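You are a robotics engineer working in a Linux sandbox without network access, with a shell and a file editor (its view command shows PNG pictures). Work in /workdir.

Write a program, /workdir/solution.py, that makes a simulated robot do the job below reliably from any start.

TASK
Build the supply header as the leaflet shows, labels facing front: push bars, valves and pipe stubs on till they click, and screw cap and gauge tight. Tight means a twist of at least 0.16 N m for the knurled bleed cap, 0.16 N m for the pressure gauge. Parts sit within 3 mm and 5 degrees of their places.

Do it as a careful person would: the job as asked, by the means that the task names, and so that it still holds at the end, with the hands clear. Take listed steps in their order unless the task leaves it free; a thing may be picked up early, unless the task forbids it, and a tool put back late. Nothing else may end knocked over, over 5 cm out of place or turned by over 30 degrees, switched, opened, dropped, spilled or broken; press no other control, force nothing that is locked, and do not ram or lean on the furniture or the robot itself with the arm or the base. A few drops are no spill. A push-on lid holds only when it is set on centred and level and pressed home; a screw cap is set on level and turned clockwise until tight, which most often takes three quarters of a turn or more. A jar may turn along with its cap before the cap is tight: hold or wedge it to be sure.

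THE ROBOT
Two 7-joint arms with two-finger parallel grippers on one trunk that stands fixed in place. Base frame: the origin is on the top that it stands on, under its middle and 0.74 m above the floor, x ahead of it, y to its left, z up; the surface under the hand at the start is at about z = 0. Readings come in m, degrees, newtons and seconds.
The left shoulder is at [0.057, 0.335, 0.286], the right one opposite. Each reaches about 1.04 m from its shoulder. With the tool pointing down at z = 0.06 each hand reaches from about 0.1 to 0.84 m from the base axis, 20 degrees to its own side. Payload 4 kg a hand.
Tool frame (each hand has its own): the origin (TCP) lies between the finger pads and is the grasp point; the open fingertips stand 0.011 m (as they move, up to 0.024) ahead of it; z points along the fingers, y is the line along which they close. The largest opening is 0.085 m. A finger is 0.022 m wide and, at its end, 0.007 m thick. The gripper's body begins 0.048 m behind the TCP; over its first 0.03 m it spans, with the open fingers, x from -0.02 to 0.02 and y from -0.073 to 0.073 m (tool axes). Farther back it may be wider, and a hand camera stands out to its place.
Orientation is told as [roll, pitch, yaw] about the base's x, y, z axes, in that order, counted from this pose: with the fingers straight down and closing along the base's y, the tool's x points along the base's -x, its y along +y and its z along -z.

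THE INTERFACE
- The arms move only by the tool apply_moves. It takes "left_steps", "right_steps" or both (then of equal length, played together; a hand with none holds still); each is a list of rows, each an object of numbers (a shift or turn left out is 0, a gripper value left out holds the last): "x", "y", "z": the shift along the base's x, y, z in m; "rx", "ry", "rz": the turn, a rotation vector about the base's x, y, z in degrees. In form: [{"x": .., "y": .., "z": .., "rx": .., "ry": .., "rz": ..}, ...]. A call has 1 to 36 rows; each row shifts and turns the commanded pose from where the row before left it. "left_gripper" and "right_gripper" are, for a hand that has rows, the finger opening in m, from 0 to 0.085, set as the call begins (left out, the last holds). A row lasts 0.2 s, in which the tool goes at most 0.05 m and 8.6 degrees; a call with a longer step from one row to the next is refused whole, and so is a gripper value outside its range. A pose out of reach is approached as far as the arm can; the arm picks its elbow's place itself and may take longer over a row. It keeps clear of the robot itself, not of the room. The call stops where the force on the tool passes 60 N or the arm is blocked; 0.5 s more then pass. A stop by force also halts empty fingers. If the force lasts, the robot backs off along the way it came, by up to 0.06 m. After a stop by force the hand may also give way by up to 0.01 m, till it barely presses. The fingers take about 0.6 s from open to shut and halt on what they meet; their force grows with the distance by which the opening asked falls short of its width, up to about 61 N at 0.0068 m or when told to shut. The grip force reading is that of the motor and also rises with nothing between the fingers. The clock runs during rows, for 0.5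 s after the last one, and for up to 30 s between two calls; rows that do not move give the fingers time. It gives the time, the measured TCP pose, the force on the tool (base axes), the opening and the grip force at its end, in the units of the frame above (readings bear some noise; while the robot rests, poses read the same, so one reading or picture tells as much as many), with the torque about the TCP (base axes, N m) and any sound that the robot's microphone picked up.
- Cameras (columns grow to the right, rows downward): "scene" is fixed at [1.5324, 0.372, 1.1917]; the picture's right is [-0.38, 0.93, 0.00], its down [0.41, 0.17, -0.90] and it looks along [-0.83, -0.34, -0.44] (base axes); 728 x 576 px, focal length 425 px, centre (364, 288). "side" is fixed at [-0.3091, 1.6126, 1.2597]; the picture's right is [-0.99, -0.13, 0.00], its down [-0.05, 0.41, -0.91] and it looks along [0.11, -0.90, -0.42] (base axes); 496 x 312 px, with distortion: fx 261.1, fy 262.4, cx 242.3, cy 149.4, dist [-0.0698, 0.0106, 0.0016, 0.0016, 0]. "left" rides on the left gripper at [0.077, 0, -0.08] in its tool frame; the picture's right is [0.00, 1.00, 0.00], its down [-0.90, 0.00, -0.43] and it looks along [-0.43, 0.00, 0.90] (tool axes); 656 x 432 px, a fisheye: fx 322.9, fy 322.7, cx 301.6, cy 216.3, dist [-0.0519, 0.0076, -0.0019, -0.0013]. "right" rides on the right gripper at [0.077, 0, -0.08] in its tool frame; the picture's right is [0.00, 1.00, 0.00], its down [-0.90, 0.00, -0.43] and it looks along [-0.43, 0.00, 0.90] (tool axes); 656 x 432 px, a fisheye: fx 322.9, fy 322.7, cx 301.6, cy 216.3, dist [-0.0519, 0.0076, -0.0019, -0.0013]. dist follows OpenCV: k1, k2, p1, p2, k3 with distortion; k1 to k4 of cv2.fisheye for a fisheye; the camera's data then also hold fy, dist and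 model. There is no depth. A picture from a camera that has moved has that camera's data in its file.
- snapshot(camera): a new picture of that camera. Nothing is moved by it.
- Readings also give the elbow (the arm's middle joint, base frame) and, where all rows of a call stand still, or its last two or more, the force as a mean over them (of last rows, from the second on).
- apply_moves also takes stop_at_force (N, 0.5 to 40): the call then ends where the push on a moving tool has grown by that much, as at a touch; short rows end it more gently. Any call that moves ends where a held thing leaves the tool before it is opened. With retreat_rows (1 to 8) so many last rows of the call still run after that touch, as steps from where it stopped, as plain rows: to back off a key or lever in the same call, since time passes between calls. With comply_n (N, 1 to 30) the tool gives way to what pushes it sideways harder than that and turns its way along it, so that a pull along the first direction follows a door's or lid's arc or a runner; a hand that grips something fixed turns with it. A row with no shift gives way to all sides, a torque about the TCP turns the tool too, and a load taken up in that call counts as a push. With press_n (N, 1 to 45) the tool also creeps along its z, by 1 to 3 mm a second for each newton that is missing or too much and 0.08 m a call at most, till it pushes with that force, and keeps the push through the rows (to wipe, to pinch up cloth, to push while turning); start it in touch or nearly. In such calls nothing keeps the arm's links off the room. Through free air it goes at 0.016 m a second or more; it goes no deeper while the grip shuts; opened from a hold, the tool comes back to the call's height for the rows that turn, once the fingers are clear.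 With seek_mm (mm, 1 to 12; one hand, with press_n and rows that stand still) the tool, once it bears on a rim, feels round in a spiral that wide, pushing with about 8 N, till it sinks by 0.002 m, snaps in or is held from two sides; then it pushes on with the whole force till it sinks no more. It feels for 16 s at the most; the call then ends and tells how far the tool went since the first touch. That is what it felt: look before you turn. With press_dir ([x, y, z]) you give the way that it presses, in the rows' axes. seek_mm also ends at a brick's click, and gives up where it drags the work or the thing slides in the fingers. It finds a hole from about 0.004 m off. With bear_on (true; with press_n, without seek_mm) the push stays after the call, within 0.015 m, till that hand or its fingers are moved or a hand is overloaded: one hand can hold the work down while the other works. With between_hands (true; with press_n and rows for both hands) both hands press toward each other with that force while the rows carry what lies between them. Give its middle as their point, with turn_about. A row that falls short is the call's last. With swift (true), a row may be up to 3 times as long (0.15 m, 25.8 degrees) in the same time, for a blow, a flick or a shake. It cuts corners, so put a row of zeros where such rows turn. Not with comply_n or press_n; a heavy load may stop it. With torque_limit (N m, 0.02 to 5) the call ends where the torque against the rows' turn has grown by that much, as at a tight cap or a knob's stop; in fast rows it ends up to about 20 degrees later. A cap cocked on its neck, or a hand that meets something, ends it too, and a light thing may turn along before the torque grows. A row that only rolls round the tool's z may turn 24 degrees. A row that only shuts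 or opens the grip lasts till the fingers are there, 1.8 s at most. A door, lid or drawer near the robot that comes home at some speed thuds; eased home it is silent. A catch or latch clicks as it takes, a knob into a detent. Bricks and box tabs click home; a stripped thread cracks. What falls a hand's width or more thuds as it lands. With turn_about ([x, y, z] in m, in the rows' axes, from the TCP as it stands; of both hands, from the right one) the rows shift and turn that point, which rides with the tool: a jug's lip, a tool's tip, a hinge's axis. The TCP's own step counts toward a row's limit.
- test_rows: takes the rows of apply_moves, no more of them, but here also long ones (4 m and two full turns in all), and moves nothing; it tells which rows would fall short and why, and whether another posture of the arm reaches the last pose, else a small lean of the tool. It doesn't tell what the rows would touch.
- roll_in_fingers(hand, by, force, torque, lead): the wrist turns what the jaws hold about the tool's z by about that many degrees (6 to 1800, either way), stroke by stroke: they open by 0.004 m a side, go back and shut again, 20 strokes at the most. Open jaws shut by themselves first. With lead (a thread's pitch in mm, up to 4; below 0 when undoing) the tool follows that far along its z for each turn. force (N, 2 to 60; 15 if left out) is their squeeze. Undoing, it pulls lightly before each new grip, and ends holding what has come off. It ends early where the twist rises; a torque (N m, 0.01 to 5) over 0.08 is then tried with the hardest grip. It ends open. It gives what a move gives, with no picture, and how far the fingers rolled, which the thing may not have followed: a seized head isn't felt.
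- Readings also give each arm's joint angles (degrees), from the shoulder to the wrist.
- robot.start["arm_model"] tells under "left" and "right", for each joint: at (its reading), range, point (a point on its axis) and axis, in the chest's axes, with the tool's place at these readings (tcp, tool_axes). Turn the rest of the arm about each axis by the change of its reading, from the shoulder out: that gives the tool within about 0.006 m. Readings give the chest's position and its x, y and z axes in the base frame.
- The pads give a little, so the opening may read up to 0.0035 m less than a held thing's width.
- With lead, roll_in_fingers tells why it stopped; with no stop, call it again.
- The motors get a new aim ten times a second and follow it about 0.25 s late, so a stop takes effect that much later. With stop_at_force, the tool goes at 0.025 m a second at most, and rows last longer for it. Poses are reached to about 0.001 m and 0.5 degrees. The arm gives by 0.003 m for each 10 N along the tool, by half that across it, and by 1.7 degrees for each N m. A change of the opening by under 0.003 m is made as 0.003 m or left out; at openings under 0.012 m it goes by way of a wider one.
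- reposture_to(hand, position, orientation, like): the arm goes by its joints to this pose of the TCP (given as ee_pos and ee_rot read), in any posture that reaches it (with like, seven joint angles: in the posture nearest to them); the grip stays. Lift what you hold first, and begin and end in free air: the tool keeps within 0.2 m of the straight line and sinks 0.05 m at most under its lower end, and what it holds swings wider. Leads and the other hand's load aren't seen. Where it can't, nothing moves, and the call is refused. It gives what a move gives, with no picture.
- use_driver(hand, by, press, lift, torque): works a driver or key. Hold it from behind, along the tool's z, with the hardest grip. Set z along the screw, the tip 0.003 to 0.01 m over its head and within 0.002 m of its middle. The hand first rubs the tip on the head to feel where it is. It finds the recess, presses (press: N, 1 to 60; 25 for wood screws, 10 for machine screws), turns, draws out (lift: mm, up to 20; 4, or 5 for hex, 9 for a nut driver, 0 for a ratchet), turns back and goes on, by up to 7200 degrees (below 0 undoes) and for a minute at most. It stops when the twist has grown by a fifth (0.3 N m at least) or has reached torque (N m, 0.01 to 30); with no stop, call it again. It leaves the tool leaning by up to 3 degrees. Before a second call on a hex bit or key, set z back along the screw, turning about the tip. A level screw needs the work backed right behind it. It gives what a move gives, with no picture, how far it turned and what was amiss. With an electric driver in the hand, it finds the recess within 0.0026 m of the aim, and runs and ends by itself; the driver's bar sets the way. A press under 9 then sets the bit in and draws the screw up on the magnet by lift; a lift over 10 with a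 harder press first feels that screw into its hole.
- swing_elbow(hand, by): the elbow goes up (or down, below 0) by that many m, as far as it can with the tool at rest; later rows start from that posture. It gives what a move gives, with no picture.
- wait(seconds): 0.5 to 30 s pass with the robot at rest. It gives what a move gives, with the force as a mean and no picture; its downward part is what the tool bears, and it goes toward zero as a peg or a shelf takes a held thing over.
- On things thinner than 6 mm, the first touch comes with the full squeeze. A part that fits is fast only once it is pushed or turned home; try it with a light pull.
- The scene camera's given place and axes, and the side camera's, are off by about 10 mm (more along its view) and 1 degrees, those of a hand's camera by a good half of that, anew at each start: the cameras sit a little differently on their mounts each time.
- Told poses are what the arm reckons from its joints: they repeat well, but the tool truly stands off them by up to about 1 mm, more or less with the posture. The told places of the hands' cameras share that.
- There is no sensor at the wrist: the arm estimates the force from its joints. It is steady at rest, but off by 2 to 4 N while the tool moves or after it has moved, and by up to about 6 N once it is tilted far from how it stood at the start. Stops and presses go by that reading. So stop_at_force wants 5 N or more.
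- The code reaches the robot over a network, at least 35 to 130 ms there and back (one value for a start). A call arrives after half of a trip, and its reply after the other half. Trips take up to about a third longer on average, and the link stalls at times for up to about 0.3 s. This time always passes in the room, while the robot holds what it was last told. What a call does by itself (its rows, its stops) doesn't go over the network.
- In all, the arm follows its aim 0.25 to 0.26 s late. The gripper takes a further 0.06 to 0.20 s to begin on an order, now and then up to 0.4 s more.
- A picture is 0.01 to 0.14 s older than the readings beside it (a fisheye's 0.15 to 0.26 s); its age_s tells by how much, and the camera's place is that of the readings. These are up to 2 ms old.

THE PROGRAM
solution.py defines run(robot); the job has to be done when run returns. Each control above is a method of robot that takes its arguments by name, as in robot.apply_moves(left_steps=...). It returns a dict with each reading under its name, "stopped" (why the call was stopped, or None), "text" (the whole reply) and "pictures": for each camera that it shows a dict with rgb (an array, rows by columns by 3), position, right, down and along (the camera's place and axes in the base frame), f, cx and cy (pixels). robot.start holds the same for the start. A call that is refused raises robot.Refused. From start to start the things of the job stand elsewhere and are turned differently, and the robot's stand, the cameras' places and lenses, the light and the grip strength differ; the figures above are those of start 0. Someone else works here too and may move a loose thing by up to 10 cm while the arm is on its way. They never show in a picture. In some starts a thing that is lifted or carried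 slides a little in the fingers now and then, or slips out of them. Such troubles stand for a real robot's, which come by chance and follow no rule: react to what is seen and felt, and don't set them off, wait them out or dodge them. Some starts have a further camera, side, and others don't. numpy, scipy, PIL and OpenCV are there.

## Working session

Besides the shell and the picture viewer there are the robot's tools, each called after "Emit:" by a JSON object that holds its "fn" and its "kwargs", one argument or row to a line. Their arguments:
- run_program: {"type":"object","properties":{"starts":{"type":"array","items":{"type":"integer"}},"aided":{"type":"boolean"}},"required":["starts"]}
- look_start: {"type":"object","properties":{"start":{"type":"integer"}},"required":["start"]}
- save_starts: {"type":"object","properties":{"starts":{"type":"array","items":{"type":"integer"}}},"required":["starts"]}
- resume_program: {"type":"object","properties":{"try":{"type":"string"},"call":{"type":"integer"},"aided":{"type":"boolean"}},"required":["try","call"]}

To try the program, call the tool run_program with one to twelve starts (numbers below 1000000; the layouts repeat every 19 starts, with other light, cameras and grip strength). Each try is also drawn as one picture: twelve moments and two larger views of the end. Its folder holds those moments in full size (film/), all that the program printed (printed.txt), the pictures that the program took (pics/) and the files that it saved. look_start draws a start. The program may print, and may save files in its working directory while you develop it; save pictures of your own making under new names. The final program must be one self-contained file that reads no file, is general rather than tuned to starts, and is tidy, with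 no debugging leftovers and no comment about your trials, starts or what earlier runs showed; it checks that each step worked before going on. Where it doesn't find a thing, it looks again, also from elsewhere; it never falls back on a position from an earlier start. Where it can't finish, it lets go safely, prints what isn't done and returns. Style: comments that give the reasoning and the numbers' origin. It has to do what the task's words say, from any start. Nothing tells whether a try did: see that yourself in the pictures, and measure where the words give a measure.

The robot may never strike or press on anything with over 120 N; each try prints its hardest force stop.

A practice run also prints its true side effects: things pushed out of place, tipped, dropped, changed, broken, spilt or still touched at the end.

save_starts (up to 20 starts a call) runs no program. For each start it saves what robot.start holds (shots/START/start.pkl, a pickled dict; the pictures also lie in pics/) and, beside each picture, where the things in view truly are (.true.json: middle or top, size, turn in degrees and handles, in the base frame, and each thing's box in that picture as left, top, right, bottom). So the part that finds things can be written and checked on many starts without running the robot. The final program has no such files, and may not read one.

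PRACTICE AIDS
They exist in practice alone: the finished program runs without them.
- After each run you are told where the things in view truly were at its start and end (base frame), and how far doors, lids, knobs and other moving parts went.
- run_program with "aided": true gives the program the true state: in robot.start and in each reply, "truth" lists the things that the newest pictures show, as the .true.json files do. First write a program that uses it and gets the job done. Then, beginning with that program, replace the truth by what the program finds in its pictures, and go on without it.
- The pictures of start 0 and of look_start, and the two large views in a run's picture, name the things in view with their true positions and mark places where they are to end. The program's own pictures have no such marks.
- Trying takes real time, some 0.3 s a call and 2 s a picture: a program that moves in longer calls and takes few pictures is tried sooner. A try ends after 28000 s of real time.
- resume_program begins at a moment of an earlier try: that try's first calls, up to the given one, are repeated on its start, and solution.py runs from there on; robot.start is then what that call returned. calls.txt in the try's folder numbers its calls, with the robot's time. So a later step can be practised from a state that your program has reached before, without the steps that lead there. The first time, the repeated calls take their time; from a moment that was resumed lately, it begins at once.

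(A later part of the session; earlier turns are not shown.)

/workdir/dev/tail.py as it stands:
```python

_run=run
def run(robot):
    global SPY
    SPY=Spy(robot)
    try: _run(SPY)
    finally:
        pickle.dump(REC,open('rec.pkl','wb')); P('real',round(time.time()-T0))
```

```bash
cd /workdir; cat src/p7_work.py
```

```text
# ----------------------------------------------------------------------------------------------
# The work
# ----------------------------------------------------------------------------------------------

SCREWED = (CAP, GAUGE)
TIGHT = 0.35        # N m: twice what is asked, since the wrist's own estimate is off by up to 0.15
PITCH = 1.7         # mm: cap and gauge sink by 5 mm in their three turns


class Step:
    """One part of the header: it goes at this offset (mm) on the part of an earlier step, or on the board."""

    def __init__(self, kind, after, offset, entry):
        self.kind, self.after, self.offset = kind, after, shift(np.multiply(offset, MM))
        self.entry = entry * MM     # from the first overlap down to the seat
        self.part = None            # once it is fitted
        self.screwed = 0.0          # degrees since it was set on its thread


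def leaflet():
    """The steps in the leaflet's order."""
    bars = {hue: Step(BAR[hue], None, (x, 0, CLIP_FLOOR), 20) for hue, x in ROWS.items()}
    steps = list(bars.values())
    steps += [Step(kind, bars[hue], (0, NIPPLE, 31.6), 10) for kind, hue in ((GAUGE, BLUE), (CAP, RED))]
    for hue in ROWS:
        # The valve beside the nipple comes first, while there is still room on its other side.
        valves = [Step(VALVE[hue], bars[hue], (0, y, 31), 19) for y in SPIGOTS[::-1]]
        steps += valves + [Step(STUB[hue], valve, (0, 0, 34.6), 19.4) for valve in valves]
    return steps


class Fitter:
    """Carries out the moves, and checks each by what is seen, felt and heard."""

    def __init__(self, robot):
        self.robot, self.bench, self.steps = robot, Bench(robot), leaflet()
        self.move = None        # the move whose part is in the fingers
        self.held = None        # that part's pose in the tool's frame
        self.lifted = False

    def seat(self, step):
        return (step.after.part if step.after else self.bench.board).pose @ step.offset

    def due(self):
        """The steps that may come next: both bars, which are one step of the leaflet, or else the first one open."""
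        steps = [step for step in self.steps if step.part is None]
        return [step for step in steps if step.after is None] or steps[:1]

    def survey(self):
        self.bench.survey([(step.kind, self.seat(step)) for step in self.due()] if self.bench.board else [])

    # ---- carrying

    def go(self, arm, goal, then=(), grip=None):
        part = self.move.part if self.move else None
        load = [carry(self.held, part.shape.skin)] if part else []
        self.bench.use(arm)
        # The empty hand arrives with a reserve in its joints, which it may use up once it is laden.
        arm.travel(goal, safe_height(arm, arm.pose, goal, self.bench.relief(but=part), *load), then, grip,
                   reserves=(3, 0) if part else (5,))

    def check_grip(self, move):
        # The pads give by up to 3.5 mm, and a valve that is held by its side may roll its handle away.
        give = 13.5 if move.part.kind in VALVE.values() and not move.grasp.firm else 4.5
        if not -give * MM < move.arm.opening - move.grasp.width < 2 * MM:
            raise Trouble(f"the {move.part.kind.name} is not in the fingers as it should be")

    def descend(self, move, tool):
        if move.arm.touch(tool, 10)["stopped"]:
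            raise Trouble(f"the fingers met something on the way down to the {move.part.kind.name}")

    def approach(self, move, opening):
        """Goes above the part and gives the tool's pose at it, or None if it is so far off that the plan is void."""
        part, start = move.part, move.tools[0]
        self.go(move.arm, raised(start, HOVER), move.path, grip=opening)
        view = self.bench.look(move.arm)
        P(note(self, 'take', part))
        self.bench.confirm(view, part.middle, but=part)
        self.bench.locate(part, view)
        tool = part.pose @ inverse(move.origin) @ start
        return tool if close(start, tool, 4, 6) else None

    def take(self, move, tool):
        arm, part = move.arm, move.part
        self.descend(move, tool)
        arm.grip(0)
        P('  grip', fmt(tool, arm.pose), round(1e3 * (arm.opening - move.grasp.width), 1))
        self.check_grip(move)
        part.pose = squared(part.kind, part.pose)
        self.move, self.held, self.lifted, move.origin = move, inverse(arm.pose) @ part.pose, False, part.pose
        # Closing has centred the part between the pads.
        self.held[1, 3] = (inverse(tool) @ part.pose)[1, 3]

    def feel_out(self, view):
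        """Keeps track of where the part sits in the fingers."""
        arm, part = self.move.arm, self.move.part
        part.pose = arm.pose @ self.held
        P(note(self, 'hand', part))
        P('  hand', inhand(self, view))
        seen = slid(part, self.bench.things(but=part), view, arm.pose @ shift(0, 0, 0.015))
        P('  SLID', fmt(part.pose, seen), errors([Part(part.kind, seen)])) if seen is not part.pose else 0
        part.pose, self.held = seen, inverse(arm.pose) @ seen

    def tool_for(self, pose, planned):
        """The tool's pose that has the held part at this pose; where its turn is of no matter, as planned."""
        kind = self.move.part.kind
        if kind.round or (kind in VALVE.values() and not self.move.grasp.firm):
            pose = pose @ turn("z", heading((inverse(pose) @ planned @ self.held)[:3, 0]))
        return pose @ inverse(self.held)

    def bring(self, pose, planned, above):
        """Carries the part to so far above this pose, and gives the picture from there."""
        arm = self.move.arm
        self.lifted = True
        arm.rise(LIFT)
        tool = self.tool_for(pose, planned)
        P(maydrop(self, raised(tool, above)))
        self.go(arm, raised(tool, above), [tool])
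        view = self.bench.look(arm)
        self.check_grip(self.move)
        self.feel_out(view)
        return view

    def lower(self, tool, force):
        """Goes down to this pose or till it meets that force, and tells how far above the pose it ends.

        A move ends up to 1 mm and 0.5 degrees off. What that comes to at the part's foot is made good
        on the way, by shifting alone: small turns only trade one joint's stiction for another's.
        """
        arm, foot = self.move.arm, self.held[:3, 3]
        arm.touch(shift(carry(tool, foot) - carry(arm.pose, foot)) @ arm.pose, force)
        return arm.pose[2, 3] - tool[2, 3]

    def let_go(self):
        move, self.move = self.move, None
        move.arm.grip(move.grasp.opening)
        move.arm.rise(HOVER)

    def put_down(self, pose, planned):
        arm, part = self.move.arm, self.move.part
        self.bench.confirm(self.bring(pose, planned, 0.04), pose[:3, 3], but=part)
        tool = self.tool_for(pose, planned)
        arm.move([raised(tool, 0.012)], stride=0.015)
        if self.lower(raised(tool, -2 * MM), 7) > 0.012:
            raise Trouble(f"the {part.kind.name} met something as it was put down")
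        P('  down', fmt(tool, arm.pose), arm.force)
        part.pose, part.measured = tool @ self.held, False
        self.let_go()

    def tip_up(self):
        move = self.move
        offset = move.arm.pose @ inverse(move.tools[0])
        move.arm.move([offset @ tool for tool in move.tools[1:]])
        P('  tipped', move.arm.force, move.arm.opening, glance(self, move))
        move.part.pose, move.part.measured = moved_to(move.goal, carry(offset, move.goal[:3, 3])), False
        move.part.pose[2, 3] = move.goal[2, 3]
        self.let_go()

    @staticmethod
    def push_along(arm, tool, way):
        """From this pose, as far as the way goes or till what is pushed is stuck."""
        arm.touch(shift((way[-1] - way[0])[:3, 3]) @ tool, 12)
        P('  pushed', fmt(tool, arm.pose), arm.force)
        # Back by a little, so as not to lift or tip the part on the way up.
        back = tool[:3, 3] - arm.pose[:3, 3]
        arm.move([shift(back * min(1, 4 * MM / (np.linalg.norm(back) + MM))) @ arm.pose])
        arm.rise(HOVER)

    def shove(self, move, tool):
        self.descend(move, tool)
        self.push_along(move.arm, tool, move.tools)
        self.survey()

    def sweep(self):
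        move, bench = self.move, self.bench
        self.bring(move.goal, move.tools[1], 0.06)
        tool = self.tool_for(move.goal, move.tools[1])
        if self.lower(tool, 7) > 6 * MM:
            raise Trouble(f"the {move.part.kind.name} met something on its way into the aisle")
        self.push_along(move.arm, tool, move.tools[1:])
        # What lay on the board is now elsewhere, and has to be looked for.
        bench.loose = [part for part in bench.loose if part is move.part or not part.overlaps(bench.board)]
        self.put_aside()
        self.recover()
        self.survey()

    # ---- fitting

    def enter(self, step):
        """Lowers the part into its clips, onto its spigot or into its socket, as far as it goes freely."""
        arm, part, planned, held = self.move.arm, self.move.part, self.move.tools[-1], self.held
        view = self.bring(self.seat(step), planned, step.entry + 0.035)
        if not close(held, self.held, 12, 10):
            raise Trouble(f"the {part.kind.name} has slid too far in the fingers to be pushed home")
        self.bench.sight_header(view, but=part)
        tool = self.tool_for(self.seat(step), planned)
        arm.move([raised(tool, step.entry + 0.013)], stride=0.01)
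        self.lower(raised(tool, step.entry + 3 * MM), 7)
        P('  above', fmt(tool, arm.pose), offseat(self, step))
        arm.clicked = False
        self.lower(raised(tool, -MM), 7)
        P('  touch', fmt(tool, arm.pose), arm.force)
        # Stopped within 2.5 mm of the first overlap, it stands on a rim and has to feel its way in.
        if arm.pose[2, 3] - tool[2, 3] > step.entry - 2.5 * MM:
            arm.press(10, rows=4, seek_mm=3)
            P('  SEEK', fmt(tool, arm.pose), arm.force)
            self.check_grip(self.move)
            if arm.pose[2, 3] - tool[2, 3] > step.entry - 2.5 * MM:
                raise Trouble(f"the {part.kind.name} does not go in")
            arm.move([moved_to(tool, arm.pose[:3, 3])])
        self.check_grip(self.move)
        self.lifted = False

    def is_fast(self):
        """A light pull, well over the heaviest part's 4 N."""
        arm, pose = self.move.arm, self.move.arm.pose
        fast = arm.touch(raised(pose, 0.012), 9)["stopped"]
        arm.touch(pose, 7)
        self.check_grip(self.move)
        return bool(fast)

    def click_home(self, step):
        move, arm = self.move, self.move.arm
        arm.clicked = False
        was_fast = on_seat(move.part, self.seat(step)) and self.is_fast()
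        if not was_fast:
            self.enter(step)
        seated = self.tool_for(self.seat(step), arm.pose)
        # From 25 to 40 N on, by the grip's strength, the fingers slide down the part instead.
        for force in (32, 40):
            if not arm.clicked and arm.pose[2, 3] > seated[2, 3] - 4 * MM:
                arm.press(force)
                P('  press', force, arm.clicked, fmt(seated, arm.pose), arm.force)
        move.part.pose = self.seat(step)
        self.let_go()
        if not arm.clicked:
            arm = self.push_on_top(move.part)
        if not (arm.clicked or was_fast):
            raise Trouble(f"the {step.kind.name} did not click")

    def push_on_top(self, part):
        """With shut fingertips, which can't slide; on a bar they fit between the middle spigots."""
        top = part.pose[2, 3] + (26 * MM if part.kind in BAR.values() else part.shape.corners[:, 2].max())
        relief, place = self.bench.relief(), [*part.pose[:2, 3], top]
        choices = []
        for yaw, pitch in itertools.product(range(0, 360, 30), (0, 15, -15, 30, -30)):
            # Of leaning fingertips, the lower edge (11 mm from their middle) comes onto the part's middle.
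            tool = tool_pose(place, yaw, pitch) @ shift(11 * MM * np.sign(pitch), 0, -fingertip(0))
            choices.append((abs(pitch) / 5 + crowding(relief, carry(raised(tool, 5 * MM), hand_shape(0).skin)), tool))
        arm, tool = handiest(choices, self.bench)
        self.go(arm, raised(tool, 0.05), [tool], grip=0)
        arm.clicked = False
        arm.touch(raised(tool, -MM), 7)
        for force in (30, 45):
            if not arm.clicked:
                arm.press(force, rows=15)
                P('  TOP', force, arm.clicked, fmt(tool, arm.pose), arm.force)
        arm.rise(HOVER)
        return arm

    def roll(self, arm, step, degrees):
        """Screws on or off, stroke by stroke, and tells whether that ended at the torque."""
        reply = arm.read(self.robot.roll_in_fingers(hand=arm.name, by=degrees, force=20, torque=TIGHT,
                                                    lead=PITCH * np.sign(degrees)))
        P('  roll', round(1e3 * arm.pose[2, 3], 1), [line for line in reply["text"].split("\n") if line.startswith(("fingers", "strokes", "stopped", "heard"))])
        step.screwed += float(reply["text"].split("fingers rolled:")[1].split()[0])
        return "torque asked for" in reply["text"]

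    def screw_tight(self, step):
        arm, part = self.move.arm, self.move.part
        # What an earlier attempt has left on its thread is never lifted, as that would pull the bar out of its clips.
        if not (on_seat(part, self.seat(step)) and self.is_fast()):
            self.enter(step)
            arm.press(6, rows=4)
            step.screwed = 0.0
        # One call ends after some two and a half turns, and it takes about three.
        tight = any(self.roll(arm, step, 1800) for _ in range(4))
        cocked = tight and step.screwed < 600
        if cocked:
            self.roll(arm, step, -abs(step.screwed) - 90)
        part.pose = self.seat(step)
        self.let_go()
        if cocked or not tight:
            raise Trouble(f"the {step.kind.name} " + ("jams on its thread" if cocked else "does not get tight"))

    def look_over(self, part, valve):
        """A picture of the header from above this part, and from the front if a valve's handle is to be seen."""
        arm = next(arm for arm in self.bench.arms if not arm.parked)
        if valve:
            place = np.r_[part.pose[:2, 3], max(part.corners[:, 2].max() + 0.05, 0.17)]
            arm, tool = handiest([((yaw / 45) ** 2 + abs(pitch) / 15 + 30 * up, tool_pose(place + up * UP, yaw, pitch))
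                                  for yaw in range(-45, 46, 15) for pitch in (0, 12) for up in (0, 0.03)], self.bench)
            self.go(arm, tool, grip=0.06)
        view = self.bench.look(arm)
        P(note(self, 'inspect', part))
        return view

    def inspect(self, step, part):
        """Checks in a picture that the part is down on its seat, and turns its valve's handle to the front."""
        valve = part if step.kind in VALVE.values() else step.after.part if step.kind in STUB.values() else None
        for tries_left in range(5, -1, -1):
            view = self.look_over(part, valve)
            self.bench.sight_header(view, but=part)
            part.pose = self.seat(step)
            colours, height, _ = self.bench.measure(part, view)
            P('  inspect', round(colours, 2), round(height * 1e3, 1), offseat(self, step, part))
            # From above, a slim part's height is seen to about 5 mm only; the click or the turns tell the rest.
            if colours < 0.3 or height > (3 if step.after is None else 8) * MM:
                raise Trouble(f"the {step.kind.name} is not down on its seat")
            yaw = self.bench.measure(valve, view)[2] if valve else 0
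            P('  yaw', round(yaw, 1), errors([valve])) if valve else 0
            # Of the 5 degrees allowed, one goes to the measurement and, before its stub is on, one to that.
            # A turn by less than 4 degrees may be lost in the give of the pads, and is tried only twice.
            if abs(yaw) < (4 if tries_left < 4 else 2.2 if part is valve else 3.2):
                return
            if tries_left:
                self.turn_handle(valve, yaw)
        print(f"A {valve.kind.name} stays turned by {yaw:.0f} degrees.")

    def turn_handle(self, valve, yaw):
        move = cheapest(turnings(valve, yaw, self.bench), self.bench)
        if move is None:
            raise Trouble(f"no hand gets at the {valve.kind.name} to turn it")
        arm, tool = move.arm, move.tools[0]
        self.go(arm, raised(tool, HOVER + 0.02), move.path, grip=move.grasp.opening)
        self.descend(move, tool)
        arm.grip(0)
        P('  TURN', describe(move), round(1e3 * (arm.opening - move.grasp.width), 1))
        arm.move([turned @ inverse(tool) @ arm.pose for turned in move.tools[1:]])
        arm.grip(move.grasp.opening)
        arm.rise(HOVER + 0.02)

    def install(self, step):
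        # The longest way has three moves before the fitting one, and each may have to be planned twice.
        for _ in range(8):
            move = choose_move(step.kind, self.seat(step), self.bench)
            P(step.kind.name, describe(move))
            tool = self.approach(move, move.grasp.opening if move.grasp else 0)
            if tool is None:
                continue
            if move.how == SHOVE:
                self.shove(move, tool)
                continue
            self.take(move, tool)
            if move.how == SET_DOWN:
                self.put_down(move.goal, move.tools[-1])
            elif move.how == TIP_UP:
                self.tip_up()
            elif move.how == SWEEP:
                self.sweep()
            else:
                (self.screw_tight if step.kind in SCREWED else self.click_home)(step)
                self.inspect(step, move.part)
                self.bench.loose.remove(move.part)
                self.bench.fitted.append(move.part)
                step.part = move.part
                return
        raise Trouble(f"the {step.kind.name} gets no nearer to its seat")

    # ---- trouble

    def put_aside(self):
        """A part that is still held goes back to where it came from, or else to some free place."""
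        move, bench = self.move, self.bench
        key = bench.arms.index(move.arm), grasps(move.part.kind).index(move.grasp)
        places = resting_places(move.part, bench, bench.relief(but=move.part))
        places = sorted((place for place in places if key in place.tools), key=lambda place: place.costs[key])[:4]
        for pose, tool in [(move.origin, move.tools[0])] + [(place.pose, place.tools[key]) for place in places]:
            try:
                return self.put_down(pose, tool)
            except Trouble as trouble:
                P('  ASIDE', trouble)
                if not self.holding():
                    return
        # Not from a height, at least: down till it bears on whatever is there.
        for _ in range(3):
            if move.arm.touch(raised(move.arm.pose, -0.15), 7)["stopped"]:
                return

    def holding(self):
        if not (self.move and self.lifted):
            return False
        self.move.arm.read(self.robot.wait(seconds=0.5))
        return self.move.arm.opening > 5 * MM

    def recover(self):
        """Leaves both hands empty and clear."""
        if self.holding():
            self.put_aside()
        self.move = None
        for arm in self.bench.arms:
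            if arm.pose[2, 3] < 0.2:
                arm.grip(arm.opening + 12 * MM * (arm.opening > 5 * MM))
                arm.rows([{"z": 0.015}] * 5)

    def build(self):
        """Any trouble is met by a new look at everything; a step gets six attempts."""
        seen, attempts = False, 0
        while self.due():
            try:
                if not seen:
                    self.survey()
                    seen = True
                # The higher bar goes first: it stands, or it lies on the board or on the other, and so makes room.
                levels = {part.kind: round(part.middle[2] / 0.006) for part in self.bench.loose}
                self.install(max(self.due(), key=lambda step: levels.get(step.kind, 0)))
                attempts = 0
            except (Trouble, self.robot.Refused) as trouble:
                P('TROUBLE', trouble)
                print(f"Looking again: {trouble}.")
                seen, attempts = False, attempts + 1
                self.recover()
                if attempts == 6:
                    raise


def run(robot):
    fitter = Fitter(robot)
    try:
        fitter.build()
    except (Trouble, robot.Refused) as trouble:
        missing = ", ".join(step.kind.name for step in fitter.steps if step.part is None)
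        print(f"Stopped: {trouble}. Not fitted: {missing}.")
    for arm in fitter.bench.arms:
        try:
            arm.park()
        except Trouble as trouble:
            print(f"Not parked: {trouble}")
```

```bash
cd /workdir; cat /tmp/s7.py | head -60; cat dev/build.py; ls dev; for s in 214 216; do echo "=== $s"; grep -v -E "^ *[0-9.]+     +[a-z]" runs/021_start$s/log.txt | cut -c1-220 | tail -45; done
```

```text
import re,sys,glob
run=sys.argv[1]
for f in sorted(glob.glob(f'/workdir/runs/{run}_*/log.txt')):
    if len(sys.argv)>2 and f.split('start')[1][:-8] not in sys.argv[2:]: continue
    print('==',f.split('start')[1][:-8]); cur=None; L=open(f).read().split('\n'); out=[]
    for l in L:
        if not l: continue
        t=l.split()[0]; s=l[7:].strip()
        if 'INJECTED DROP' in s or 'left the tool' in s:
            if cur: print('  ',' '.join(cur))
            m=re.search(r'of (.*) at \[(.*)\]',s); cur=[t[:-2],(m[1] if m else 'REAL SLIP')]; first=True; continue
        if cur is None: continue
        if s.startswith('lying'):
            T=eval(s[6:s.rindex(']')+1].replace('np.float64','')); k=cur[1].split()[-1]
            c=[x for x in T if k in x[0]]
            if first: cur.append(str([([round(v*1e3) for v in x[1]],x[2]) for x in c]).replace(' ',''))
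            first=False; cur.append('|')
        elif s.startswith('TROUBLE'):
            for a,b in(('to be seen','unseen'),('got to its','noplan'),('no longer','gone'),('met something on','met'),('not in the fingers','grip'),('not go in','notin'),('no way','noway'),('nearer','loop'),('DOUBT','doubt'),('put down','putmet')):
                if a in s: cur.append(b); break
            else: cur.append('?'+s[8:60])
        elif s.startswith('GIVEN'): cur.append('FAIL'); print('  ',' '.join(cur)); cur=None
        elif ' cost ' in s and not s.startswith('TURN'):
            cur.append('H' if 'SHOVE' in s else 'F' if s.endswith('seat') else 'T' if 'TIP' in s else 'S')
        elif s.startswith('inspect'): cur.append('ok'); print('  ',' '.join(cur)); cur=None
    if cur: print('  ',' '.join(cur),'...')
import sys,glob,re
parts=''.join(open(f).read() for f in sorted(glob.glob('/workdir/src/p[0-9]*.py')))
if sys.argv[1]=='final':
    s=''.join(l for l in parts.splitlines(True) if not re.match(r'\s*P\(',l))
else:
    s=parts+open('/workdir/dev/common.py').read()+('' if sys.argv[1]=='dev' else open('/workdir/dev/'+sys.argv[1]+'.py').read())+open('/workdir/dev/tail.py').read()
compile(s,'solution.py','exec'); open('/workdir/solution.py','w').write(s); print(len(s.splitlines()),'lines')
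base.py
build.py
cam.py
colours.pkl
common.py
dims.py
keep
lib.py
lst.py
m005.pkl
m_aisle.py
m_drop.py
m_erect.py
m_hand.py
m_survey.py
mock.py
show.py
t1.py
t2.py
tail.py
train.py
=== 214
1989.0   perched? red stub 0.1 0.65
1989.0 survey 8 [('red stub', [0.287, 0.454, 0.027])]
1989.0   lying [('red pipe stub', [0.286, 0.455, 0.026], 89)] due 8
1989.0 red stub left cost 21.0 SWEEP rod from [0.4, 0.534, 0.036] off 0 lean [ 0. 20.] yaw -180 at [271. 396.  23.] by [ -0. 158.  -0.]
2025.3   locate 0.79 0.83 (-0.9 -0.5 0.0|-0.0 -0.0 -0.0) true(0.9 1.2 0.5|yaw 0.0 tilt 0/1)
2030.5   grip (0.1 -1.6 -0.6|0.3 0.1 0.1) 0.5
2035.9   hand col 0.87 loose 0.65 (0.8 0.0 -0.9|0.0 1.6 -0.0) true(0.4 0.7 -0.2|yaw 0.0 tilt 19/20)
2045.9   pushed (-0.2 157.1 -0.2|-0.1 0.0 0.2) [-2.3 -0.4 -0.6]
2057.7   hand col 0.90 loose 0.72 (-1.6 -0.5 -0.5|0.3 -3.2 0.1) true(-0.7 0.1 -0.2|yaw 0.0 tilt 2/1)
2059.9   down (-0.4 0.2 0.1|0.2 -0.1 0.1) [-1.2  0.6  5.1]
2138.7   perched? red stub 0.13 0.64
2138.7 survey 8 [('red stub', [0.287, 0.454, 0.026])]
2138.7   lying [('red pipe stub', [0.286, 0.454, 0.026], 89)] due 8
2138.7 red stub left cost 20.9 SWEEP rod from [0.397, 0.534, 0.036] off 0 lean [ 0. 20.] yaw -180 at [271. 396.  23.] by [ -0. 158.  -0.]
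2179.8   locate 0.87 0.88 (-0.8 -1.0 -0.0|-0.0 -0.0 -0.0) true(0.7 0.7 0.1|yaw 0.0 tilt 0/1)
2185.0   grip (-0.7 0.4 0.6|0.1 0.2 -0.0) 0.5
2190.3   hand col 0.87 loose 0.70 (3.4 0.2 0.1|-0.1 6.2 0.2) true(0.6 -0.1 -1.2|yaw 0.0 tilt 20/20)
2190.3   SLID (7.2 -0.2 0.2|-0.1 -5.8 2.0) true(-2.8 0.1 -1.2|yaw 0.0 tilt 20/21)
2200.7   pushed (-0.2 157.4 -0.8|-0.0 -0.2 0.1) [-1.  -1.4 -0.2]
2219.5   hand col 0.88 loose 0.71 (-4.0 0.2 0.8|-0.1 -7.2 0.0) true(-2.4 -0.7 -0.2|yaw 0.0 tilt 6/1)
2219.5   SLID (-7.4 -4.0 -0.1|-3.4 6.3 -0.0) true(1.1 1.2 0.1|yaw 0.0 tilt 6/7)
2221.8   down (0.3 -0.6 -0.7|0.2 0.2 -0.1) [-2.5 -0.7  6.4]
2290.2   perched? red stub 0.13 0.66
2290.2 survey 8 [('red stub', [0.286, 0.453, 0.027])]
2290.2   lying [('red pipe stub', [0.286, 0.454, 0.026], 89)] due 8
2290.2 red stub left cost 20.8 SWEEP rod from [0.398, 0.534, 0.035] off 0 lean [ 0. 20.] yaw -180 at [271. 396.  23.] by [ -0. 159.  -0.]
2332.3   locate 0.84 0.87 (-0.4 -0.4 0.0|-0.0 -0.0 -0.0) true(0.4 1.4 0.6|yaw 0.0 tilt 0/0)
2337.5   grip (0.4 0.7 1.0|-0.1 -0.3 0.2) 0.1
2343.4   hand col 0.87 loose 0.69 (2.3 -0.2 -0.4|-0.0 4.1 0.1) true(0.8 1.2 -0.6|yaw 0.0 tilt 20/20)
2353.6   pushed (0.1 160.5 0.4|0.1 -0.2 -0.1) [ 1.1 -2.5  0.3]
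2371.0   hand col 0.92 loose 0.76 (-1.4 0.1 -0.2|-0.2 -2.5 -0.1) true(0.3 -0.1 0.5|yaw 0.0 tilt 2/0)
2373.3   down (0.1 0.5 0.3|-0.0 -0.0 0.2) [-1.4 -0.2  5.9]
2446.5   perched? red stub 0.12 0.63
2446.5 survey 8 [('red stub', [0.287, 0.454, 0.027])]
2446.5   lying [('red pipe stub', [0.286, 0.455, 0.026], 89)] due 8
2446.5 red stub left cost 21.0 SWEEP rod from [0.396, 0.534, 0.035] off 0 lean [ 0. 20.] yaw -180 at [271. 397.  23.] by [ -0. 158.  -0.]
2487.9   locate 0.81 0.84 (-1.1 -0.8 0.0|-0.0 -0.0 -0.0) true(0.7 0.8 0.6|yaw 0.0 tilt 0/0)
2493.3   grip (-0.9 1.0 0.7|-0.0 0.0 0.2) 0.5
2499.3   hand col 0.87 loose 0.66 (4.2 0.3 -1.3|-0.2 7.6 0.3) true(1.0 0.0 0.9|yaw 0.0 tilt 21/20)
2499.3   SLID (8.9 0.2 1.7|-0.1 -7.2 2.3) true(-3.2 -0.2 -0.5|yaw 0.0 tilt 21/21)
2509.6   pushed (-1.3 156.9 -0.2|-0.2 0.2 -0.2) [-1.8 -1.7  0.4]
2525.8   hand col 0.86 loose 0.69 (-4.2 0.3 0.5|-0.3 -7.9 0.1) true(-3.2 -1.2 -0.3|yaw 0.0 tilt 8/0)
2525.8   SLID (-8.1 -4.2 0.5|-3.5 7.1 -0.0) true(0.5 0.8 -0.5|yaw 0.0 tilt 8/8)
2528.0   down (0.7 0.5 0.7|0.1 -0.1 0.2) [-0.6 -1.2  6.2]
2533.6 real 7559
=== 216
1863.7   perched? red stub 0.06 0.6
1863.7 survey 9 [('blue valve', [0.126, 0.468, 0.012]), ('blue valve', [0.13, 0.59, 0.012]), ('red stub', [0.283, 0.287, 0.027])]
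1863.7   lying [('red pipe stub', [0.283, 0.287, 0.026], 89), ('blue valve', [0.127, 0.467, 0.012], 91), ('blue valve', [0.13, 0.59, 0.012], 91)] due 9
1863.7 red stub right cost 21.5 SWEEP rod from [0.194, 0.102, 0.04] off 0 lean [ -0. -20.] yaw 180 at [265. 345.  24.] by [  -0. -201.   -0.]
1908.1   locate 0.79 0.86 (-0.5 -0.3 -0.0|0.0 0.0 0.0) true(0.4 0.2 0.6|yaw 0.0 tilt 0/0)
1913.2   grip (-0.6 0.2 -1.0|0.1 -0.3 -0.0) 0.4
1920.0   hand col 0.91 loose 0.53 (-0.2 0.5 -0.1|-0.2 -0.4 0.1) true(0.3 -1.0 0.0|yaw 0.0 tilt 19/20)
1932.2   pushed (0.4 -199.9 -0.1|-0.1 -0.2 0.2) [0.4 0.  1.9]
1947.6   hand col 0.94 loose 0.65 (0.4 0.1 -0.4|-0.3 0.5 -0.1) true(0.0 -0.6 0.0|yaw 0.0 tilt 1/0)
1951.1   down (-0.1 0.7 -0.1|-0.1 -0.1 -0.2) [-0.4 -1.   7.2]
2030.0   perched? red stub 0.11 0.64
2030.0 survey 9 [('blue valve', [0.127, 0.467, 0.012]), ('blue valve', [0.13, 0.589, 0.012]), ('red stub', [0.283, 0.287, 0.027])]
2030.0   lying [('red pipe stub', [0.283, 0.287, 0.026], 89), ('blue valve', [0.127, 0.467, 0.012], 91), ('blue valve', [0.13, 0.59, 0.012], 91)] due 9
2030.0 TROUBLE the red stub gets no nearer to its seat
2134.9   perched? red stub 0.08 0.59
2134.9 survey 9 [('blue valve', [0.126, 0.468, 0.012]), ('blue valve', [0.13, 0.59, 0.012]), ('red stub', [0.283, 0.287, 0.027])]
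2134.9   lying [('red pipe stub', [0.283, 0.287, 0.026], 89), ('blue valve', [0.127, 0.467, 0.012], 91), ('blue valve', [0.13, 0.59, 0.012], 91)] due 9
2134.9 red stub right cost 21.4 SWEEP rod from [0.193, 0.003, 0.04] off 0 lean [ -0. -20.] yaw 180 at [265. 345.  24.] by [  -0. -200.   -0.]
2171.8   locate 0.73 0.81 (0.1 -0.2 -0.0|-0.0 -0.0 -0.0) true(0.5 -0.5 0.6|yaw 0.0 tilt 0/0)
2177.3   grip (-0.5 -0.4 -0.6|-0.3 -0.1 0.0) 0.4
2184.3   hand col 0.90 loose 0.58 (2.1 0.4 -0.4|-0.3 4.0 0.2) true(-0.5 -0.9 0.0|yaw 0.0 tilt 19/20)
2196.3   pushed (-0.2 -199.7 0.5|0.1 -0.2 -0.1) [-0.5  2.   1.9]
2210.9   hand col 0.94 loose 0.71 (-0.9 -0.3 0.1|0.1 -1.9 -0.1) true(-0.3 -0.3 0.3|yaw 0.0 tilt 1/0)
2213.3   down (0.0 0.4 0.2|-0.1 -0.2 0.3) [ 0.7 -1.4  6.3]
2283.3   perched? red stub 0.1 0.64
2283.3 survey 9 [('blue valve', [0.127, 0.468, 0.012]), ('blue valve', [0.13, 0.589, 0.012]), ('red stub', [0.283, 0.287, 0.027])]
2283.3   lying [('red pipe stub', [0.283, 0.287, 0.026], 89), ('blue valve', [0.127, 0.467, 0.012], 91), ('blue valve', [0.13, 0.59, 0.012], 91)] due 9
2283.3 red stub right cost 21.6 SWEEP rod from [0.194, 0.103, 0.04] off 0 lean [ -0. -20.] yaw 180 at [265. 345.  24.] by [  -0. -200.   -0.]
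2331.2   locate 0.81 0.82 (-0.0 -0.1 -0.0|0.0 0.0 0.0) true(1.0 -0.7 0.6|yaw 0.0 tilt 0/0)
2336.7   grip (-0.1 0.6 -0.5|-0.0 -0.1 0.0) 0.4
2343.7   hand col 0.91 loose 0.62 (2.4 0.4 -0.8|-0.2 4.4 0.2) true(0.1 -0.2 0.1|yaw 0.0 tilt 20/21)
2355.7   pushed (0.5 -200.1 0.1|0.0 0.1 0.0) [-0.2  0.3  1.5]
2376.8   hand col 0.95 loose 0.70 (-0.0 -0.0 -0.4|-0.1 -0.1 -0.1) true(0.2 0.0 0.1|yaw 0.0 tilt 1/0)
2379.4   down (-0.2 0.0 0.1|-0.1 -0.2 0.1) [ 0.4 -0.9  6.3]
2458.6   perched? red stub 0.07 0.59
2458.6 survey 9 [('blue valve', [0.127, 0.467, 0.012]), ('blue valve', [0.13, 0.589, 0.012]), ('red stub', [0.283, 0.288, 0.026])]
2458.6   lying [('red pipe stub', [0.283, 0.287, 0.026], 89), ('blue valve', [0.127, 0.467, 0.012], 91), ('blue valve', [0.13, 0.59, 0.012], 91)] due 9
2458.6 red stub right cost 21.5 SWEEP rod from [0.194, 0.053, 0.04] off 0 lean [ -0. -20.] yaw 180 at [265. 345.  24.] by [  -0. -201.   -0.]
2502.5   locate 0.78 0.78 (0.1 -0.0 -0.0|-0.0 -0.0 -0.0) true(0.4 -0.9 0.6|yaw 0.0 tilt 0/0)
2508.0   grip (0.1 0.8 -0.9|-0.3 0.1 0.1) 0.4
2515.2   hand col 0.90 loose 0.61 (1.4 0.7 -0.6|-0.3 2.6 0.1) true(0.0 -0.9 0.4|yaw 0.0 tilt 20/20)
2527.2   pushed (-0.2 -200.2 -0.2|-0.1 0.1 0.0) [ 0.7 -0.2  1.7]
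2546.8   hand col 0.93 loose 0.67 (1.0 -0.3 -0.6|0.0 1.8 0.0) true(-0.1 -0.2 0.1|yaw 0.0 tilt 0/0)
2549.7   down (-0.6 -0.3 -0.1|0.2 -0.2 0.0) [0.7 0.7 2.6]
2555.6 real 7507
```

```bash
cd /workdir; sed -i "s/cur.append('H' if 'SHOVE' in s else/cur.append('W' if 'SWEEP' in s else 'H' if 'SHOVE' in s else/" /tmp/s7.py; python3 /tmp/s7.py 021 | cut -c1-260; cat dev/m_aisle.py; cat dev/common.py; cat dev/tail.py
```

```text
== 214
   591 red stub [([286,374,26],89)] | W | W | W | W | W | W | W | W | loop | W | W | W | W ...
== 215
   1178 blue valve [([266,-3,30],91)] | W | F ok
   1501 blue valve [([256,130,30],91),([246,-120,12],91)] | W | S F ok
== 216
   644 red stub [([259,300,26],89)] | W | W | W | W | W | W | W | W | loop | W | W | W ...
== 217
   805 red stub [([285,105,26],89)] | W | W | W | W | W | W | W | W | loop | W ...
== 218
   434 REAL SLIP [] | F ok
   965 red stub [] | S F ok
   1151 blue valve [([128,502,12],91),([447,445,12],91)] | F ok
   1360 blue valve [([128,502,12],91)] | W | S F ok
   1758 blue valve [([258,355,36],90)] | W | S S F ok
== 219
   550 blue valve [] | W | S F ok
   899 blue valve [([278,121,36],91)] | W | W | W | W | W | W | W | W | loop | W ...
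== 220
   642 red stub [([31,45,8],89)] | noplan | noplan | noplan | noplan | noplan FAIL
   1356 blue valve [([257,77,46],31)] | W | W | W | W | W | W | W ...
== 221
   744 blue valve [([112,464,12],91),([448,285,12],91)] | F ok
   985 blue valve [([112,464,12],91),([270,350,49],51)] | W | W | S S S F F ok
   1632 blue valve [([440,308,12],91)] | S S F ok
   1859 blue stub [([282,274,26],89)] | W | W | W | W ...
== 222
   646 red stub [([268,250,26],89)] | W | S S F ok
   1076 blue valve [([263,278,30],91),([210,563,12],91)] | W | S S F F ok
   1717 blue stub [([275,297,43],57)] | W | W | W | W | W ...
== 223
   616 blue valve [([260,433,30],91)] | noplan | noplan | noplan | noplan | noplan FAIL
== 224
   922 red stub [] | S gone | S gone | S F ok
   1363 red stub [([274,45,43],56)] | W | W | W | W | W | W | W ...
== 227
   531 REAL SLIP [] | F ok
   715 red stub [([275,427,26],89)] | W | W | W | W | W | W | S F ok
   1923 blue valve [([300,201,28],123)] | F ok
   2265 blue valve [] | W ...

# ---- practice only: fault injection
RNG=None; DROPPED=set()
PLAN=[]
def maydrop(F,goal):
    m=F.move; step=F.due()[0]
    if step not in PLAN or m.how!=FIT: return
    PLAN.remove(step); arm=m.arm; B=F.bench
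    for _ in range(20):
        spot=carry(B.board.pose,np.array([RNG.uniform(-12,12),RNG.uniform(-70,90),0])*MM)
        foot=carry(goal,F.held[:3,3]); g=shift(*(spot-foot)[:2],0)@goal
        h=safe_height(arm,g,g,B.relief(but=m.part),carry(F.held,m.part.shape.skin)); g=arm.aloft(raised(g,-.03),h)
        if arm.reaches(g): break
    F.go(arm,g); arm.grip(m.grasp.opening); p=arm.pose[:3,3].round(3)
    arm.grip(0); raise Trouble(f'INJECTED DROP of {m.part.kind.name} at {p}')
_inspect=Fitter.inspect
def inspect(F,step,part):
    if step.kind in SCREWED and id(step) not in DROPPED:
        DROPPED.add(id(step))
        if RNG.random()<.3: raise Trouble('INJECTED DOUBT')
    return _inspect(F,step,part)
Fitter.inspect=inspect
_build=Fitter.build
def build(F):
    global RNG
    RNG=np.random.default_rng(int(F.robot.start['pictures']['left']['rgb'].sum()))
    PLAN[:]=[F.steps[i] for i in RNG.choice([8,9,10,11,12,13,14],4,replace=False,p=[.05,.1,.2,.2,.2,.15,.1])]
    if RNG.random()<.5: F.steps=[s for s in F.steps if s.kind is not CAP]
    while F.due():
        try: _build(F)
        except Trouble as t:
            s=F.due()[0]; P('GIVEN UP',s.kind.name,t); print('given up',s.kind.name,t)
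            if s.after is None or NOW[0]>2200: raise
            F.steps=[x for x in F.steps if x is not s and x.after is not s]
Fitter.build=build
_survey=Bench.survey
def survey(B,seats):
    if NOW[0]>2400: raise KeyError('time')
    _survey(B,seats)
    T=B.things(); REC[-1].update(tag='survey',things=[(t.kind.name,t.pose.copy()) for t in T],index=0,nfitted=len(B.fitted),held=None,mount={a.name:a.mount for a in B.arms},grey={a.name:a.grey for a in B.arms},seats=[(k.name,s) for k,s in seats])
    P('  lying',[(t['name'],t['centre'],t['tilt']) for t in SPY.truth or [] if t['tilt']>5], 'due',sum(len(g) for g in GROUPS)-len(B.fitted))
Bench.survey=survey

import pickle, time
LOG=open('log.txt','w'); T0=time.time(); NOW=[0.0]; TRUTH={}; REC=[]
def P(*a):
    if a[0] is not None: print('%6.1f'%NOW[0],*a,file=LOG,flush=True)
def brief(k):
    o=[]
    for n,v in k.items():
        if n.endswith('_steps'):
            s=np.array([[r.get(c,0) for c in('x','y','z','rx','ry','rz')] for r in v]).sum(0)
            o.append(f"{n[0]}x{len(v)}{np.round(s*[1e3,1e3,1e3,1,1,1],1).tolist()}")
        else: o.append(f"{n}={np.round(v,3).tolist() if not isinstance(v,(str,bool)) else v}")
    return ' '.join(o)
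class Spy:
    "records calls; hides the truth from the program"
    def __init__(s,r):
        s.r=r; s.Refused=r.Refused; s.start=dict(r.start); s.n=0; s.f=open('trace.txt','w'); s.last=r.start
        s.truth=s.start.pop('truth',None); REC.append(dict(start=s.start,truth=s.truth))
    def __getattr__(s,name):
        def call(**k):
            s.n+=1
            try: r=getattr(s.r,name)(**k)
            except s.Refused as e: print(s.n,name,brief(k),'REFUSED',e,file=s.f,flush=True); raise
            if 'truth' in r: s.truth=r.pop('truth')
            if s.n%40==0: pickle.dump(REC,open('rec.pkl','wb'))
            t=''
            if 'time' in r:
                NOW[0]=r['time']; s.last=r; h=k.get('hand') or ('left' if 'left_steps' in k else 'right' if 'right_steps' in k else None)
                if h: t=f"p{np.round(np.array(r[h+'_ee_pos'])*1e3,1).tolist()} r{r[h+'_ee_rot']} F{r.get(h+'_mean force',r[h+'_wrist_force'])} T{r[h+'_torque']} w{r[h+'_grip_width']}"
            keys=('left_','right_','time','chest')
            x=' | '.join(l for l in r['text'].split('\n') if not l.startswith(keys)) if name!='snapshot' else ''
            print(s.n,'%.1f'%NOW[0],name,brief(k),'->',t,x[:420],file=s.f,flush=True)
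            if name=='snapshot':
                c=k['camera']; REC.append(dict(n=s.n,hand=c,pic={a:b for a,b in r['pictures'][c].items() if a!='rgb'},reply={a:b for a,b in s.last.items() if a not in('pictures','text')},truth=s.truth))
            return r
        return call
def kindof(n):
    c=RED if ('red' in n or 'hot' in n) else BLUE
    return BAR[c] if 'bar' in n else VALVE[c] if 'valve' in n else STUB[c] if 'stub' in n else CAP if 'cap' in n else GAUGE
def fmt(a,b):
    d=between(a,b); return '(%.1f %.1f %.1f|%.1f %.1f %.1f)'%(*(d[:3]*1e3),*np.degrees(d[3:]))
def truthof(part,pose=None):
    m=carry(part.pose if pose is None else pose,part.shape.middle); c=[t for t in (SPY.truth or []) if kindof(t['name']) is part.kind]
    return min(c,key=lambda t:np.linalg.norm(m-t['centre'])) if c else None
def err1(part,pose):
    t=truthof(part,pose)
    if t is None: return '?'
    e=(np.array(t['centre'])-carry(pose,part.shape.middle))*1e3; dy=0 if part.kind.round or t['tilt']>5 else wrapped(t['yaw']+90-heading(pose[:3,0]))
    return 'true(%.1f %.1f %.1f|yaw %.1f tilt %d/%.0f)'%(*e,dy,t['tilt'],angle(pose[:3,2],UP))
def errors(parts):
    if len(parts)==1: return err1(parts[0],parts[0].pose)
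    return [(p.kind.name,p.middle.round(3).tolist()) for p in parts if p.kind is not RACK and p.pose[2,2]<.9]
def offseat(F,step,part=None):
    if part is not None: return err1(part,F.seat(step))
    return err1(F.move.part,F.move.arm.pose@F.held)
def inhand(F,view):
    arm,part=F.move.arm,F.move.part; pads=arm.pose@shift(0,0,.015); o=Part(part.kind,part.pose); others=F.bench.things(but=part)
    c=agreement(part,others,[view]); e=fit(o,others,[view],(.3,.3,5,.3,8,1),(8,4,2,2),pads)
    return 'col %.2f loose %.2f '%(c,e)+fmt(inverse(pads)@part.pose@shift(part.shape.middle),inverse(pads)@o.pose@shift(part.shape.middle))+' '+err1(part,part.pose)
def glance(F,m):
    F.bench.look(m.arm); m.part.pose=m.arm.pose@F.held; return err1(m.part,m.part.pose)
def note(F,tag,part):
    B=F.bench; T=B.things()
    REC[-1].update(tag=tag,things=[(t.kind.name,t.pose.copy()) for t in T],index=T.index(part),nfitted=len(B.fitted),held=None if F.held is None else F.held.copy(),mount={a.name:a.mount for a in B.arms},grey={a.name:a.grey for a in B.arms})
def describe(m):
    a,b=m.tools[0],m.tools[-1]
    if m.how==SWEEP: return f"{m.arm.name} cost {m.cost:.1f} SWEEP rod from {m.part.middle.round(3).tolist()} off {m.grasp.pose[0,3]*1e3:.0f} lean {np.degrees(m.goal[:2,2]).round()} yaw {yaw_and_lean(b)[0]:.0f} at {(m.goal[:3,3]*1e3).round()} by {((b-m.tools[1])[:3,3]*1e3).round()}"
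    if m.how in(SHOVE,TURN): return f"{m.arm.name} cost {m.cost:.1f} {'SHOVE' if m.how==SHOVE else 'TURN'} from {m.part.middle.round(3).tolist()} lean {angle(a[:3,2],-UP):.0f} yaw {yaw_and_lean(a)[0]:.0f} at {(a[:3,3]*1e3).round()} by {((b-a)[:3,3]*1e3).round()}"
    return f"{m.arm.name} cost {m.cost:.1f} from {m.part.middle.round(3).tolist()} lean {angle(a[:3,2],-UP):.0f}/{angle(b[:3,2],-UP):.0f} yaw {yaw_and_lean(a)[0]:.0f}/{yaw_and_lean(b)[0]:.0f} w {m.grasp.width*1e3:.0f} tip {carry(m.grasp.pose,np.array([0,0,.024]))[2]*1e3:.0f} "+('seat' if m.how==FIT else f"{'TIP' if m.how==TIP_UP else 'to'} {m.goal[:3,3].round(2).tolist()} up {m.goal[2,2]:.0f}")
def maydrop(F,goal): pass

_run=run
def run(robot):
    global SPY
    SPY=Spy(robot)
    try: _run(SPY)
    finally:
        pickle.dump(REC,open('rec.pkl','wb')); P('real',round(time.time()-T0))
```

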